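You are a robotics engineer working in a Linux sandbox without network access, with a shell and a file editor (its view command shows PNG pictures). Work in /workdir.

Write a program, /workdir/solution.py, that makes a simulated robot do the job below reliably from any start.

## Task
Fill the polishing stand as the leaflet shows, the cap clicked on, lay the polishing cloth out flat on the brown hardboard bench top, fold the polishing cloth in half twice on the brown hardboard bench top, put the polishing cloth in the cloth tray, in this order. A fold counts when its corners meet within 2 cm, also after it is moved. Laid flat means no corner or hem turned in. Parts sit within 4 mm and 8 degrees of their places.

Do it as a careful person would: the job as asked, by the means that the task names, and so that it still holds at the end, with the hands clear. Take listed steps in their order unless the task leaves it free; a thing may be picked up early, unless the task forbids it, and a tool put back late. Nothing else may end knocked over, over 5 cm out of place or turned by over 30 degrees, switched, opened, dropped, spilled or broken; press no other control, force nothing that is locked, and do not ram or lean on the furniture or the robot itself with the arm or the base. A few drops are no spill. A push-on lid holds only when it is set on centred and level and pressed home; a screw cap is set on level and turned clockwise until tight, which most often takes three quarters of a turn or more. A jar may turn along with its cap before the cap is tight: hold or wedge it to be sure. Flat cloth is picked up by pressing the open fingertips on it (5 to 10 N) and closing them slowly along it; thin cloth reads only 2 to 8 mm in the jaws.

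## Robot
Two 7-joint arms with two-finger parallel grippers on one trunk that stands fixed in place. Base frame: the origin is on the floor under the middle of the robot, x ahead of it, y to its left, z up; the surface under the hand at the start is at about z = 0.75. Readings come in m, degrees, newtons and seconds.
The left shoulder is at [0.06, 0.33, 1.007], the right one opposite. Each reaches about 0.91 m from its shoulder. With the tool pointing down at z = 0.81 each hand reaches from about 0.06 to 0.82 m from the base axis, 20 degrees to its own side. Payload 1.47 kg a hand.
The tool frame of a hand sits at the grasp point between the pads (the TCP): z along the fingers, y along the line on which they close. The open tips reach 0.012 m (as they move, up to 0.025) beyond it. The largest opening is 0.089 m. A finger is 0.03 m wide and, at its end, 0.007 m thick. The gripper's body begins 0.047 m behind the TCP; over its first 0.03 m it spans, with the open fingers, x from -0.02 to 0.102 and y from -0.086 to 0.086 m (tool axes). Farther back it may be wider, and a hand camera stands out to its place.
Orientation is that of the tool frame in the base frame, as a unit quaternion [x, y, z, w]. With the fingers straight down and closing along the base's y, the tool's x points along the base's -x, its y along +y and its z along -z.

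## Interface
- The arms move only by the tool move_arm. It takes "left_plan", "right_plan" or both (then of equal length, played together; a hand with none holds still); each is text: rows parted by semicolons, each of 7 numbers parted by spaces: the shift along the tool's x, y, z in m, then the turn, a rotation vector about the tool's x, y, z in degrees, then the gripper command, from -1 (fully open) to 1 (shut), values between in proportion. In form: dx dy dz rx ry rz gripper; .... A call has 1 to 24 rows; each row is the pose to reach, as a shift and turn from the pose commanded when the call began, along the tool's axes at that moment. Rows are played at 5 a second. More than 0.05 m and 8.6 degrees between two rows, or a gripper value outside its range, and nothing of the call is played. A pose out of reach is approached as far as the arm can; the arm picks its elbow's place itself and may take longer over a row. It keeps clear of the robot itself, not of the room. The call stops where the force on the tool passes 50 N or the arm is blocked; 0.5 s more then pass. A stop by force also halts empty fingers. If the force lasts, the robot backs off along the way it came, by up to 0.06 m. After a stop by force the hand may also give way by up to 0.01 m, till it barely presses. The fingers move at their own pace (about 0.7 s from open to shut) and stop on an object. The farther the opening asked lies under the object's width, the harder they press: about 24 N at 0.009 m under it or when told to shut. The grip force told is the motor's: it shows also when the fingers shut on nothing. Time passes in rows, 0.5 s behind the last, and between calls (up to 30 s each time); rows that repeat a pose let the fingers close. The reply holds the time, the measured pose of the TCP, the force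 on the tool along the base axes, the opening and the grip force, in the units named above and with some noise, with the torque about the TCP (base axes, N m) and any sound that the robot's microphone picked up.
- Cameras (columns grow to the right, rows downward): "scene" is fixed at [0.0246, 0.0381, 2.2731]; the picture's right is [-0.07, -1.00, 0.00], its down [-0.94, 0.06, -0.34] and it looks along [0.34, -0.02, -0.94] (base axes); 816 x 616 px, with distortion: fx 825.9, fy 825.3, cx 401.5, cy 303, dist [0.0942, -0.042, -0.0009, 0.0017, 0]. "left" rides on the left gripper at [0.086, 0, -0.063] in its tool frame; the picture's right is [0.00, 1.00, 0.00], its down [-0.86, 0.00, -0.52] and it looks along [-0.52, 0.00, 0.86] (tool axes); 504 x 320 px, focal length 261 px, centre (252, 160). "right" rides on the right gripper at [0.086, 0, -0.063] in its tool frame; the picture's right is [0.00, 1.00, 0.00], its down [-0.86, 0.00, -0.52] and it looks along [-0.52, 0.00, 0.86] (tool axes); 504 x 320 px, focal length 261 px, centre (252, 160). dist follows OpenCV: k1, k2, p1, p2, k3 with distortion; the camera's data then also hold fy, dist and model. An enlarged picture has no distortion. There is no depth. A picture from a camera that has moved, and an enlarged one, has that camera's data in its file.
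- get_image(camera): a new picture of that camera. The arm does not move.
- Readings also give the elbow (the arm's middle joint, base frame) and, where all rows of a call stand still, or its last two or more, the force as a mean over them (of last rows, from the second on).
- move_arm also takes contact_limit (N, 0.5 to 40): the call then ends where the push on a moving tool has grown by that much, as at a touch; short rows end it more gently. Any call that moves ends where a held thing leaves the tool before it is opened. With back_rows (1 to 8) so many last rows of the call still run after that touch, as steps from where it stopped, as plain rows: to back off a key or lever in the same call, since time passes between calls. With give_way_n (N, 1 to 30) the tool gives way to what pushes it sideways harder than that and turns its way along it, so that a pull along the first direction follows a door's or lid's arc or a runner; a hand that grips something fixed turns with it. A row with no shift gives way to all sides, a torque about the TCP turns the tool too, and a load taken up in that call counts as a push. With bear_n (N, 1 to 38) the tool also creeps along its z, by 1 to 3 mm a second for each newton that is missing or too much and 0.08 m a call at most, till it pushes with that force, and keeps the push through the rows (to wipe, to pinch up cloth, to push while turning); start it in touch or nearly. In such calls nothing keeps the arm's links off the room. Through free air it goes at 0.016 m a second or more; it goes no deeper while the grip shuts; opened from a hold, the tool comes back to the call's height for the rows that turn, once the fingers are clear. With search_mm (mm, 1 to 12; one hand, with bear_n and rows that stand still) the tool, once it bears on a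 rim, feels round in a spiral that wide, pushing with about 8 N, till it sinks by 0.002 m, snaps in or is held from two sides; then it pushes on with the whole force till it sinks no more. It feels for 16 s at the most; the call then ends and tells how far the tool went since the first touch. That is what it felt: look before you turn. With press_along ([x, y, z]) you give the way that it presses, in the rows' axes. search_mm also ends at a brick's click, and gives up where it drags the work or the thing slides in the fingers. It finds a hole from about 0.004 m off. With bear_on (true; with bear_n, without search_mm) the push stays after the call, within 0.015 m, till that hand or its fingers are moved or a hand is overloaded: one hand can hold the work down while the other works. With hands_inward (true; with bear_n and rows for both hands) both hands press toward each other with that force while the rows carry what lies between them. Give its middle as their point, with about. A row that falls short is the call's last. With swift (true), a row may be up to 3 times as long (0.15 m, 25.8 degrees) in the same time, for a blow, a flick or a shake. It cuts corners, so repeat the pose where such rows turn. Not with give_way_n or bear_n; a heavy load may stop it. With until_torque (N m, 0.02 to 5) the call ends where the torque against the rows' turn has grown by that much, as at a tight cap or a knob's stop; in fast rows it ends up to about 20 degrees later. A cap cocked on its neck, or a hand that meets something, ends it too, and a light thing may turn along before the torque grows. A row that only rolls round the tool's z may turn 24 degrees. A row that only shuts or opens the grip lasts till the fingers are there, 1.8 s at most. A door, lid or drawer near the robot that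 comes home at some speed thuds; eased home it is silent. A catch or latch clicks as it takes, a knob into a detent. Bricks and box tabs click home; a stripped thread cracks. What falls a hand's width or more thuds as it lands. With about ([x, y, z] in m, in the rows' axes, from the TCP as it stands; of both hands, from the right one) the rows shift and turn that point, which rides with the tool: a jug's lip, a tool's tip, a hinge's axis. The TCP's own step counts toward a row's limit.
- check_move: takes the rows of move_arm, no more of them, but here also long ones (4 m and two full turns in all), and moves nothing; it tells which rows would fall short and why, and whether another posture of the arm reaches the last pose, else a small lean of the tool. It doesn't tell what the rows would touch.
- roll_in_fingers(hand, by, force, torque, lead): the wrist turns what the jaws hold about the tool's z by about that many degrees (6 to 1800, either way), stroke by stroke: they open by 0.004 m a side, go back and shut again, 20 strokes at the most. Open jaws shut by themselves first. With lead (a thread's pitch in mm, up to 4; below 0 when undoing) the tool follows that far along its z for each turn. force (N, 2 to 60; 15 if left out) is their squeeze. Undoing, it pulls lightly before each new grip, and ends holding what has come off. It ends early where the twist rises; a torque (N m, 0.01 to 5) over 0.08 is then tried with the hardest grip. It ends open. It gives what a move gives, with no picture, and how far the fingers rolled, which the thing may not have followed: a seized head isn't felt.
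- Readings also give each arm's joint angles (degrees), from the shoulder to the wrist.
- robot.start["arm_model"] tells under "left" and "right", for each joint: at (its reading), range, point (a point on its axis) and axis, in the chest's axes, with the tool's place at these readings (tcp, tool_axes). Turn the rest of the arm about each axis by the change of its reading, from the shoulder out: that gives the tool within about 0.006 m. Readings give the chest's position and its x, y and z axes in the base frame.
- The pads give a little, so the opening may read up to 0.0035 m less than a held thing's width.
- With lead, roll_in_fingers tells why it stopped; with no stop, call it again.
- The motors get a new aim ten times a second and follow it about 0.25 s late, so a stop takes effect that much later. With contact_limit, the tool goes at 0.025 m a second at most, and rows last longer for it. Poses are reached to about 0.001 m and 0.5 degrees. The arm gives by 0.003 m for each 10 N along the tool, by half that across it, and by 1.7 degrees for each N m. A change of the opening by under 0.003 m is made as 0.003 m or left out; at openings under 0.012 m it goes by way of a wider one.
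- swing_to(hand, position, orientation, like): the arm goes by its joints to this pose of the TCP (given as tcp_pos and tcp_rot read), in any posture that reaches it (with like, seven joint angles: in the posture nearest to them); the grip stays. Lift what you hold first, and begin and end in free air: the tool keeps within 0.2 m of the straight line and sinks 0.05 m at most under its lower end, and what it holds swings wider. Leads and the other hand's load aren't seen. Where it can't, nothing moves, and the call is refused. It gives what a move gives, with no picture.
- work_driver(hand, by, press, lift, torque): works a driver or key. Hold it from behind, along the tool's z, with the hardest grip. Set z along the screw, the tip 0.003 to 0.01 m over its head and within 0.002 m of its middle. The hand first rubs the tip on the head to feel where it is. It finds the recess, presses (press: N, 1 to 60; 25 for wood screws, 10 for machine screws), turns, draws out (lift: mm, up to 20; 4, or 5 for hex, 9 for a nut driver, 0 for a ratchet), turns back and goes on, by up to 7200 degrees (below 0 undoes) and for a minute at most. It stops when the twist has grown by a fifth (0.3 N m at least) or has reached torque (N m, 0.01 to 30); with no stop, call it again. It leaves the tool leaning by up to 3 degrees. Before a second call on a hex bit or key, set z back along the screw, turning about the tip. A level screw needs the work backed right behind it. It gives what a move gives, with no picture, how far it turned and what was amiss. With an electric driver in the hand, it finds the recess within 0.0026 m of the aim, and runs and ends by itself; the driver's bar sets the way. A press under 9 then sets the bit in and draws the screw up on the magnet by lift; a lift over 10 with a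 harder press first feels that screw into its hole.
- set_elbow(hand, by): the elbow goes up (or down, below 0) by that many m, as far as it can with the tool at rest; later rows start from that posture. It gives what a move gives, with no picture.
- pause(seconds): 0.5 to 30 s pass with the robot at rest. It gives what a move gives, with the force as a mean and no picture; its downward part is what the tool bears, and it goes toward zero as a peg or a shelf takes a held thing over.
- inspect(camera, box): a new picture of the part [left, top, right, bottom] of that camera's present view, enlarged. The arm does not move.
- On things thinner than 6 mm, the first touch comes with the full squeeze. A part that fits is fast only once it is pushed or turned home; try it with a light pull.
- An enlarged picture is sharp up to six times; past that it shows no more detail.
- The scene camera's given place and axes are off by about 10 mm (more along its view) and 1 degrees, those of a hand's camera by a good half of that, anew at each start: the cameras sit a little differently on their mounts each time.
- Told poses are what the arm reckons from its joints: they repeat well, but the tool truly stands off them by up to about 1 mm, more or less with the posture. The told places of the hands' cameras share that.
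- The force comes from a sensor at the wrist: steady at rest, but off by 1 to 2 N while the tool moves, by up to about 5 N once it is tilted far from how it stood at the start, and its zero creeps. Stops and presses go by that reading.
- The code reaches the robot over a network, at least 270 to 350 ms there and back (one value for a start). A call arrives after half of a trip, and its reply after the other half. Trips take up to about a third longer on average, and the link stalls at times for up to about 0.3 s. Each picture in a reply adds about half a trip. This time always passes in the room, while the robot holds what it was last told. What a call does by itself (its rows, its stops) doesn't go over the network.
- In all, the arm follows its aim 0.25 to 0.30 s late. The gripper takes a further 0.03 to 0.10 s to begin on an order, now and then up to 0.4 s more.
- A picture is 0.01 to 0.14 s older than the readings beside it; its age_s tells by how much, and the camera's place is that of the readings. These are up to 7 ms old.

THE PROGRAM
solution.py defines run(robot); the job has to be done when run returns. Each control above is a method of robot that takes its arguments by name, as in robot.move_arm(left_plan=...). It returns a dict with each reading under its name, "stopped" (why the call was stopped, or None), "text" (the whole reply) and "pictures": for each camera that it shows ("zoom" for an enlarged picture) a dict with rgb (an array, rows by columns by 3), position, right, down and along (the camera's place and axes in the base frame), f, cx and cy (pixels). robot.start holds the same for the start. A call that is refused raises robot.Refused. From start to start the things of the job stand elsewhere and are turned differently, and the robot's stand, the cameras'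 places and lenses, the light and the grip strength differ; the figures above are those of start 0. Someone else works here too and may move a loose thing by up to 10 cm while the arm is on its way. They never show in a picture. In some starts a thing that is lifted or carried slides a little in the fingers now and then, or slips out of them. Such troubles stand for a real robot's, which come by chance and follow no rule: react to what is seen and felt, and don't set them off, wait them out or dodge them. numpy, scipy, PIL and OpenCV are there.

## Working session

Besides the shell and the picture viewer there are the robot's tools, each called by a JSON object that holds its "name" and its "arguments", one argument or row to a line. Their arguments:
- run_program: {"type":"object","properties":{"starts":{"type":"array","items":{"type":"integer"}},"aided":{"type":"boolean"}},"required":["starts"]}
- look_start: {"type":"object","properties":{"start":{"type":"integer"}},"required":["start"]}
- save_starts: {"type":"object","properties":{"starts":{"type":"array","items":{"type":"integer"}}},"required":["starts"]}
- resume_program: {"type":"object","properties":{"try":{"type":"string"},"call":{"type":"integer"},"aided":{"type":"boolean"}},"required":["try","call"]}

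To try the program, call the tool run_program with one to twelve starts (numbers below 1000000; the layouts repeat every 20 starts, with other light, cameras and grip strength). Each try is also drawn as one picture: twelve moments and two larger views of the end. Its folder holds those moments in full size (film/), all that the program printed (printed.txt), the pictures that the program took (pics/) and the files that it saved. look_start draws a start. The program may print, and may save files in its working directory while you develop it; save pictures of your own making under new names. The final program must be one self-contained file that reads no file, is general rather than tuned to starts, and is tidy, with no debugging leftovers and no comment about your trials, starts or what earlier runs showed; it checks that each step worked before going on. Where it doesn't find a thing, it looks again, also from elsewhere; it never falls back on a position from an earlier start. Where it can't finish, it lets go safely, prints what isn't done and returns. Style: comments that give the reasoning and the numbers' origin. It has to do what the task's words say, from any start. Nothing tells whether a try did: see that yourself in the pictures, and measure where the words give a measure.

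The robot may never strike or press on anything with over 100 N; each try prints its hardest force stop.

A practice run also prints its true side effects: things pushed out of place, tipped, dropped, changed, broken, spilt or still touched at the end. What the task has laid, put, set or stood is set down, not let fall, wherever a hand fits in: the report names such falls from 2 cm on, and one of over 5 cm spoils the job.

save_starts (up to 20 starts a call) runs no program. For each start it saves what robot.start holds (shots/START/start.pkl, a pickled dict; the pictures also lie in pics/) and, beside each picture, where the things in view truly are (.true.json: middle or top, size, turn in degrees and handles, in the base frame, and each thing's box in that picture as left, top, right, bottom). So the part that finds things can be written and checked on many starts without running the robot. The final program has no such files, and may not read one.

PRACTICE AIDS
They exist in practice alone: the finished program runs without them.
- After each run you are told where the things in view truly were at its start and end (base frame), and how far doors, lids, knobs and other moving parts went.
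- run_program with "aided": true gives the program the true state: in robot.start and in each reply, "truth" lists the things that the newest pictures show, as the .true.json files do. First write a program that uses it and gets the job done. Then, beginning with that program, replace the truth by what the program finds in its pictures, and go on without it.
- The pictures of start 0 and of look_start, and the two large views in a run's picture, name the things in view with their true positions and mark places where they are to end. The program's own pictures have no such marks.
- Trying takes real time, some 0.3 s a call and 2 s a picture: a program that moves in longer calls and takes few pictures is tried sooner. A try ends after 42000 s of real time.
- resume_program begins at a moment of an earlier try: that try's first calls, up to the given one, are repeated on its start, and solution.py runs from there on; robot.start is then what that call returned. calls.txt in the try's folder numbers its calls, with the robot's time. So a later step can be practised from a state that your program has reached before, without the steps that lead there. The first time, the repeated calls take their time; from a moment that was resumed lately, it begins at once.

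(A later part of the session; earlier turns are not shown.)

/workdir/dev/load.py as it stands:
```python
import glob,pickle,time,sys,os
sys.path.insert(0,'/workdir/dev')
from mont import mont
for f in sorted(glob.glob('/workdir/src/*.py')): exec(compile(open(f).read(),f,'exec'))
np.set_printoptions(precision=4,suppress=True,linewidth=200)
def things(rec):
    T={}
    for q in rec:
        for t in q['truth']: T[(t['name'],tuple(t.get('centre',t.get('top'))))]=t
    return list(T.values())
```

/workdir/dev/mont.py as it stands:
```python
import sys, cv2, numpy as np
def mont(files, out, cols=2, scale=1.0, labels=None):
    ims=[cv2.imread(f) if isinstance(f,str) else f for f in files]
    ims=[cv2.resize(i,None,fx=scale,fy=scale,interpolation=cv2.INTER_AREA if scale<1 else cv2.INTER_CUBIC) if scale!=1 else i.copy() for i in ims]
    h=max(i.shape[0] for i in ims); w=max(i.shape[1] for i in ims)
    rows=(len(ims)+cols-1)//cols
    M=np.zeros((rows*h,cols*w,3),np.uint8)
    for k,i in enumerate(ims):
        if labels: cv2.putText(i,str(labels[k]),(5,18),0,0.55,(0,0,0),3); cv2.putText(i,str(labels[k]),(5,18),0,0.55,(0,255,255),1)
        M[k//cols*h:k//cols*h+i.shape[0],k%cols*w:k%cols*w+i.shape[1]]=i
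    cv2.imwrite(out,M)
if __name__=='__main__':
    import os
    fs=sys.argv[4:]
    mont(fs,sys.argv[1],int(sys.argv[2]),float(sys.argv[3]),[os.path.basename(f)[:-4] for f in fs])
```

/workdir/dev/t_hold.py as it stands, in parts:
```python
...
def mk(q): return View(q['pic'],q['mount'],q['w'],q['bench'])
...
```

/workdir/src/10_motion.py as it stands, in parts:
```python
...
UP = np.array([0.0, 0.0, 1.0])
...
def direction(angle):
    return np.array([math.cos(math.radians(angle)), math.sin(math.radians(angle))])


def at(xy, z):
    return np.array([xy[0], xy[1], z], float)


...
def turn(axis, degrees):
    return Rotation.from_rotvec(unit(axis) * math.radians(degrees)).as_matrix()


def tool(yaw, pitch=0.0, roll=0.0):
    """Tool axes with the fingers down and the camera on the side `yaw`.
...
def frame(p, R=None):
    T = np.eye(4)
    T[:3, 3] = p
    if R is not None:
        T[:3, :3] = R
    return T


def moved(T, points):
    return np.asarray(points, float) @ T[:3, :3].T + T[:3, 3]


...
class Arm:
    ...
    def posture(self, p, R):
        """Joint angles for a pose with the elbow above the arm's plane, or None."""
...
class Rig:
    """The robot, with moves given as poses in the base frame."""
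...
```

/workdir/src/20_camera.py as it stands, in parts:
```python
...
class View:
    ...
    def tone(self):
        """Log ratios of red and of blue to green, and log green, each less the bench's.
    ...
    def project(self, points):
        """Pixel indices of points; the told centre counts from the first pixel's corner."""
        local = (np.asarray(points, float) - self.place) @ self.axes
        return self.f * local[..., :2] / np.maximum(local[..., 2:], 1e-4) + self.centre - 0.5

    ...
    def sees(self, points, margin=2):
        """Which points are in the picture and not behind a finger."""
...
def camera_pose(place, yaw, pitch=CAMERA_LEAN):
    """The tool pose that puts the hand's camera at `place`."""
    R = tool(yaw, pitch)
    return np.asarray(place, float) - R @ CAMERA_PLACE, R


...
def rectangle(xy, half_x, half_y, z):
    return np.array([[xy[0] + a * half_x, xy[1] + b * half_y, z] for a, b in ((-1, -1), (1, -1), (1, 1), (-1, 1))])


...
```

View /workdir/v/a.png

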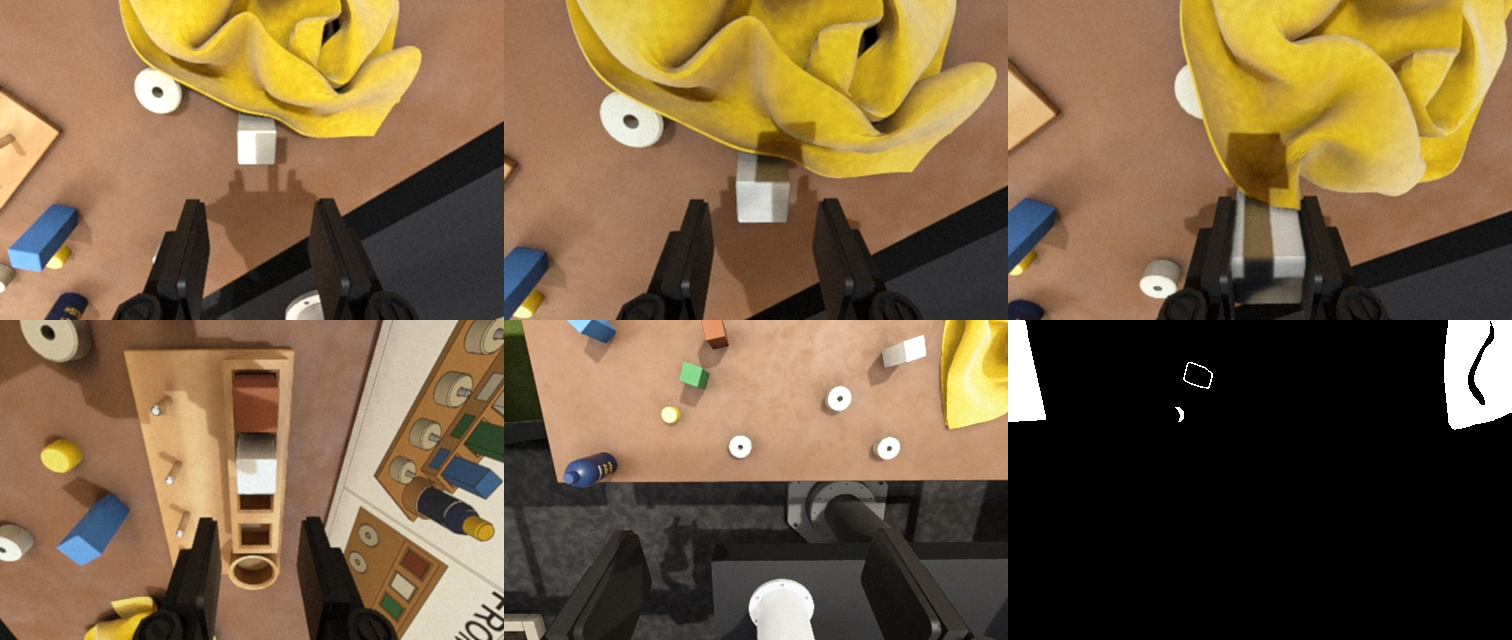

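```bash
cd /workdir/dev; cat > t_x.py <<'EOF'
from t_hold import *
for d in sorted(glob.glob('/workdir/runs/008*')):
    rec=pickle.load(open(d+'/rec.pkl','rb')); p=rec[0]['pic']
    v=mk(rec[0]); print(d[-3:],round(p['f'],1),p['rgb'].shape,(v.tool[:3,3]-camera_pose([0.42,0.10,1.17],-60,25)[0]).round(4),rec[11]['mount'].round(4),end=' ')
    C=[]
    for q in rec:
        v=mk(q)
        for t in q['truth']:
            if t['name']=='polish cap' and t['centre'][2]<0.76 and v.sees(np.array(t['centre']),10):
                u=v.project(np.array(t['centre'])+[0,0,0.008]).round().astype(int); C.append(np.r_[v.tone[u[1],u[0]],v.rgb[u[1],u[0]]])
    C=np.array(C); y=-(C[:,0]+C[:,1]); C=C[y>0.15]; k=np.argmin(-(C[:,0]+C[:,1])); print('cap',C[k].round(2),v.bench)
EOF
python3 t_x.py
```

```text
rt0 260.8 (320, 504, 3) [-0.0001 -0.0005  0.0006] [ 0.0003  0.004  -0.0037 -0.0119  0.0001 -0.0024] cap [ -0.1   -0.15   0.09 160.   137.    91.  ] [176. 136. 109.]
rt1 260.8 (320, 504, 3) [0.0004 0.001  0.0001] [ 0.0038 -0.0043  0.0011 -0.0039  0.0072  0.0052] cap [ -0.22  -0.48   0.62 209.   194.    92.  ] [126.  91.  68.]
t15 260.8 (320, 504, 3) [-0.0008  0.0012  0.0006] [-0.0053 -0.0021  0.0048  0.0045 -0.0107 -0.0086] cap [ -0.16  -0.26   0.49 238.   221.   144.  ] [155. 117.  90.]
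t17 260.8 (320, 504, 3) [0.0007 0.     0.0003] [-0.0041 -0.0014  0.0028 -0.0091  0.0026 -0.0084] cap [ -0.24   0.04   0.53 254.   255.   225.  ] [178. 133. 104.]
rt2 260.8 (320, 504, 3) [-0.0001  0.0011 -0.0004] [ 0.     -0.0002  0.009   0.0049 -0.0125 -0.0073] cap [ -0.26  -0.38   0.61 254.   255.   142.  ] [165. 122.  95.]
rt3 260.8 (320, 504, 3) [-0.0009  0.0005 -0.0002] [-0.0026  0.0012  0.0051  0.0018 -0.0016  0.0087] cap [ -0.29  -0.02   0.65 255.   255.   192.  ] [175. 130. 100.]
rt4 260.8 (320, 504, 3) [ 0.0004 -0.0009  0.0003] [-0.0005  0.0047  0.0037  0.0021  0.0077  0.0078] cap [ -0.24   0.08   0.44 250.   253.   216.  ] [207. 164. 130.]
rt5 260.8 (320, 504, 3) [-0.0001  0.0004  0.0004] [-0.002  -0.0025  0.0059  0.0105  0.0094  0.0009] cap [ -0.24  -0.26   0.71 251.   244.   147.  ] [143. 108.  83.]
rt6 260.8 (320, 504, 3) [ 0.0007  0.0012 -0.0007] [ 0.0037 -0.003  -0.0003  0.0078  0.0108 -0.0151] cap [ -0.06  -0.11   0.03 198.   150.   100.  ] [187. 130.  95.]
rt7 260.8 (320, 504, 3) [-0.0003 -0.     -0.0001] [-0.007   0.0027 -0.0036 -0.0059 -0.0101  0.0029] cap [  0.04  -0.2   -0.19 133.    97.    61.  ] [137. 101.  74.]
rt8 260.8 (320, 504, 3) [0.0001 0.0009 0.0007] [ 0.0027 -0.002   0.0032  0.0031 -0.0011 -0.0002] cap [ -0.29  -0.06   0.6  254.   253.   189.  ] [186. 137. 106.]
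rt9 260.8 (320, 504, 3) [-0.0007 -0.0004  0.0002] [ 0.0033 -0.0016  0.0222 -0.0065  0.0029 -0.0017] cap [ -0.21  -0.31   0.58 255.   235.   141.  ] [170. 121.  90.]
```

```bash
cd /workdir; ls runs/006_start4/pics runs/006_start13/pics | grep png | tr '\n' ' '; cat runs/006_start4/log.txt | cut -c1-200 | tail -14; python3 dev/mont.py v/a.png 4 0.8 $(ls runs/006_start4/pics/*.png runs/006_start13/pics/*.png | grep -v 000_)
```

```text
000_left.png 000_right.png 000_scene.png 004_right.png 011_left.png 012_right.png 024_scene.png 026_left.png 032_right.png 000_left.png 000_right.png 000_scene.png 004_right.png 011_left.png 012_right.png 017_scene.png 019_left.png 024_right.png borne 0.7513 None left p [0.4269 0.0624 0.7738] yaw 39.4 w 0.0508 F [ 0.5 -0.8  6.4] q [  9  18  27 132 -16  32  87]
borne 0.7506 None right p [ 0.5295 -0.0768  0.7731] yaw 48.7 w 0.0508 F [-2.1 -0.3  7.6] q [ 30  28  -2 114   3  38 -22]
shut None t=22.4 left p [0.4273 0.0618 0.7778] yaw 39.2 w 0.0040 F [ 0.8 -0.7  6.8] q [  8  18  27 132 -15  33  86]
shut None t=22.4 right p [ 0.5303 -0.0769  0.7759] yaw 48.2 w 0.0021 F [-1.   0.8  7.4] q [ 31  28  -3 114   2  38 -21]
None
 left p [0.6258 0.151  1.115 ] yaw 44.0 w 0.0027 F [  0.6 -20.6  -2. ] q [  5  31  22  52 -10  99  66]
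 right p [ 0.6181 -0.0341  1.0992] yaw -37.3 w 0.0023 F [-0.6 21.2  1.4] q [ 30  49 -12  23  11 108  63]
gap 0.188 [  0.7 -27.9  -2.2] [-0.5 28.3  1.6] 0.0027 0.0021
hanging own [[0.632, 0.208, 0.825], [0.632, -0.02, 0.818], [0.61, -0.028, 1.093], [0.635, 0.143, 1.029]] open 0.17 top 1.11 {'centre': [0.638, 0.1, 0.975]}
None
 left p [0.646  0.1513 1.1107] yaw 43.7 w 0.0027 F [ -1.9 -25.3  -1.7] q [  7  39  21  39 -12 104  65]
 right p [ 0.6209 -0.0361  1.0999] yaw -37.0 w 0.0021 F [ 1.9 25.8  0.6] q [ 30  50 -15  20  14 109  62]
laid own [[0.653, 0.215, 0.82], [0.638, -0.026, 0.817], [0.613, -0.029, 1.093], [0.656, 0.142, 1.023]] open 0.16 top 1.105 {'centre': [0.652, 0.098, 0.971]}
flat own [[0.694, 0.219, 0.751], [0.659, -0.07, 0.751], [0.684, -0.135, 0.753], [0.56, 0.14, 0.751]] open 0.34 top 0.795 {'centre': [0.647, 0.046, 0.761]}
```

View /workdir/v/a.png

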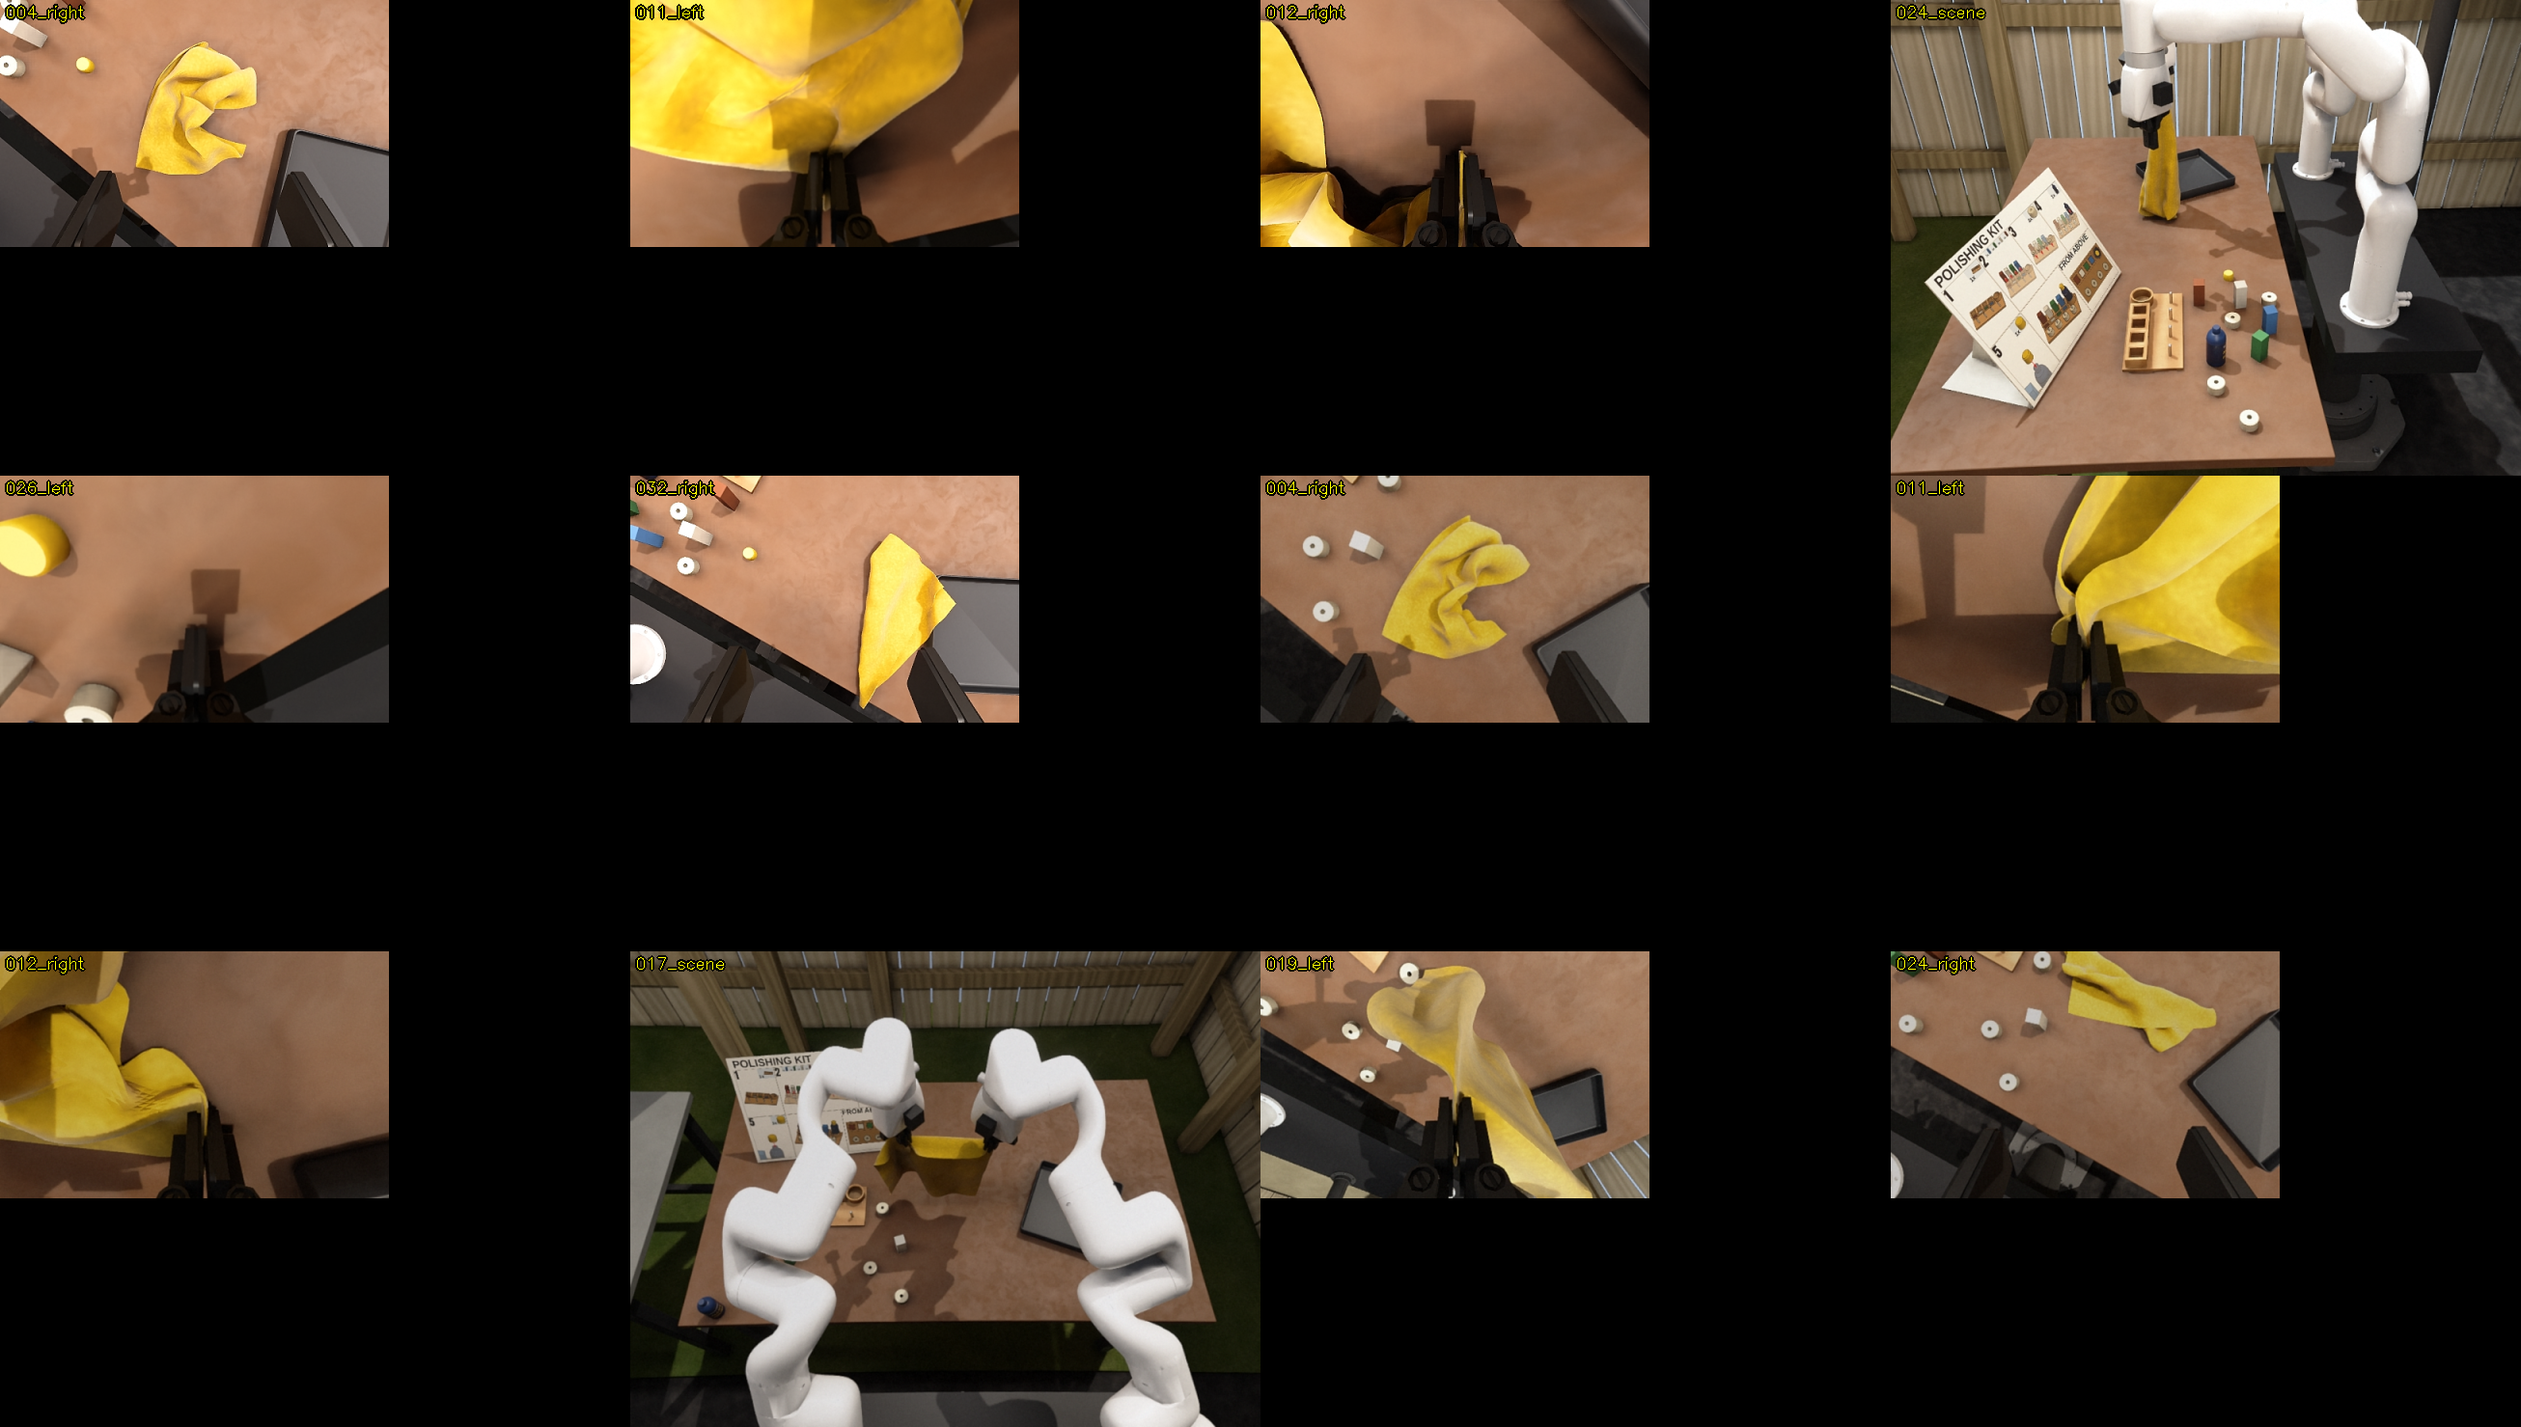

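```bash
cd /workdir/dev; cat > t_x.py <<'EOF'
from load import *
import json
st=pickle.load(open('/workdir/shots/0/start.pkl','rb'))
class Rb: start=st
rig=Rig(Rb); R_=rig.right
for s in range(20):
    T={}
    for f in glob.glob('/workdir/shots/%d/pics/*.true.json'%s):
        for t in json.load(open(f))['things']: T[t['name']]=t
    b=T.get('brown hardboard bench top',{}).get('top') or np.array(T['polishing stand']['centre'])+[0.065,-0.335,0]
    t=T['cloth tray']; C=moved(frame(t['centre'],turn(UP,t['yaw'])),rectangle([0,0],.115,.115,0)); k=C[:,1].argmax()
    print(s,np.round(b[:2],2),'tray corner rel',(C[k,:2]-b[:2]).round(2),'c2',(np.array(T['polishing cloth']['own_corners'])[2]).round(2),end=' | ' if s%2==0 else '\n')
for z in (0.775,0.9,1.0,1.08):
    o=[]
    for lean in (0,15,30,45,60):
        r=0.5
        while R_.posture(at(R_.shoulder+r*direction(40),z),tool(40,lean)) is not None and R_.posture(at(R_.shoulder+r*direction(40),z),tool(40,lean))[3]>35: r+=0.01
        o.append(round(r-0.01,2))
    print(z,o)
EOF
python3 t_x.py
```

```text
0 [0.65 0.01] tray corner rel [-0.1  -0.22] c2 [ 0.52 -0.06  0.75] | 1 [0.65 0.01] tray corner rel [-0.32 -0.17] c2 [ 0.56 -0.11  0.75]
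2 [0.6  0.06] tray corner rel [-0.17 -0.22] c2 [ 0.4  -0.09  0.75] | 3 [0.6  0.11] tray corner rel [-0.16 -0.2 ] c2 [0.41 0.04 0.75]
4 [0.7  0.06] tray corner rel [-0.15 -0.2 ] c2 [ 0.54 -0.09  0.76] | 5 [0.65 0.01] tray corner rel [-0.09 -0.15] c2 [ 0.57 -0.14  0.77]
6 [0.7  0.21] tray corner rel [ 0.03 -0.16] c2 [0.53 0.08 0.75] | 7 [0.6  0.21] tray corner rel [-0.12 -0.24] c2 [0.47 0.08 0.75]
8 [0.7  0.21] tray corner rel [-0.35 -0.16] c2 [0.52 0.13 0.75] | 9 [0.65 0.16] tray corner rel [-0.07 -0.12] c2 [0.5  0.04 0.76]
10 [0.7  0.01] tray corner rel [-0.15 -0.25] c2 [ 0.57 -0.13  0.75] | 11 [0.7  0.01] tray corner rel [-0.04 -0.21] c2 [ 0.63 -0.14  0.76]
12 [0.65 0.11] tray corner rel [-0.24 -0.22] c2 [0.52 0.03 0.75] | 13 [0.6  0.06] tray corner rel [-0.08 -0.18] c2 [ 0.44 -0.09  0.75]Traceback (most recent call last):
  File "/workdir/dev/t_x.py", line 11, in <module>
    t=T['cloth tray']; C=moved(frame(t['centre'],turn(UP,t['yaw'])),rectangle([0,0],.115,.115,0)); k=C[:,1].argmax()
      ~^^^^^^^^^^^^^^
KeyError: 'cloth tray'
```

```bash
cd /workdir/dev; sed -i "s/^for s in range(20):/for s in range(14,20):/; s/    t=T\['cloth tray'\]; C=/    if 'cloth tray' not in T: print(s,b); continue\n    t=T['cloth tray']; C=/" t_x.py; python3 t_x.py
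```

```text
14 [0.65, 0.01, 0.75]
15 [0.6  0.01] tray corner rel [ 0.01 -0.14] c2 [ 0.5  -0.17  0.77]
16 [0.6  0.16] tray corner rel [-0.11 -0.17] c2 [0.53 0.04 0.75] | 17 [0.75, 0.06, 0.75]
18 [0.75 0.11] tray corner rel [-0.28 -0.24] c2 [0.7  0.01 0.75] | 19 [0.6  0.06] tray corner rel [-0.05 -0.27] c2 [ 0.47 -0.08  0.75]
0.775 [0.72, 0.78, 0.83, 0.86, 0.87]
0.9 [0.7, 0.77, 0.83, 0.87, 0.89]
1.0 [0.67, 0.74, 0.81, 0.86, 0.89]
1.08 [0.63, 0.71, 0.78, 0.84, 0.88]
```

```bash
cd /workdir/dev; cat > t_x.py <<'EOF'
from load import *
st=pickle.load(open('/workdir/shots/0/start.pkl','rb'))
class Rb: start=st
rig=Rig(Rb); L=rig.left
for r in (0.18,0.21,0.23,0.26):
  for z in (0.778,0.9):
    print(r,z,[None if q is None else q[[1,3,5]].round().astype(int).tolist() for q in [L.posture(at(L.shoulder+r*direction(20),z),tool(20,p)) for p in (0,-15,-30)]])
for s in (2,15):
  rec=pickle.load(open('/workdir/runs/007_start%d/rec.pkl'%s,'rb'))
  for q in rec:
    if q['tag']=='hover' and np.linalg.norm(q['p'][:2]-L.shoulder)<0.26: print(q['p'],q['q'])
EOF
python3 t_x.py
```

```text
0.18 0.778 [None, [-22, 173, 44], [-7, 161, 56]]
0.18 0.9 [[-66, 173, 73], [-44, 163, 77], [-27, 153, 84]]
0.21 0.778 [None, [-15, 168, 43], [-1, 155, 57]]
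0.21 0.9 [[-55, 169, 66], [-36, 158, 73], [-20, 148, 82]]
0.23 0.778 [[-23, 177, 26], [-11, 164, 42], [2, 151, 57]]
0.23 0.9 [[-48, 167, 62], [-31, 155, 71], [-16, 144, 82]]
0.26 0.778 [[-16, 171, 25], [-6, 158, 43], [6, 145, 59]]
0.26 0.9 [[-39, 162, 57], [-24, 150, 69], [-10, 138, 81]]
[0.2833 0.3512 0.8999] [ 33.4 -61.  -37.3 165.4 -33.4  72.7  26.3]
[0.2615 0.4407 0.8989] [  9.1 -58.8 -36.6 165.2 -32.7  70.7  69.8]
[0.313  0.3477 0.9   ] [  87.7   33.8 -113.1  139.9 -144.   -60.4  149.6]
[0.2792 0.4511 0.9002] [  73.9   24.1 -118.2  139.4 -153.6  -55.   121.8]
```

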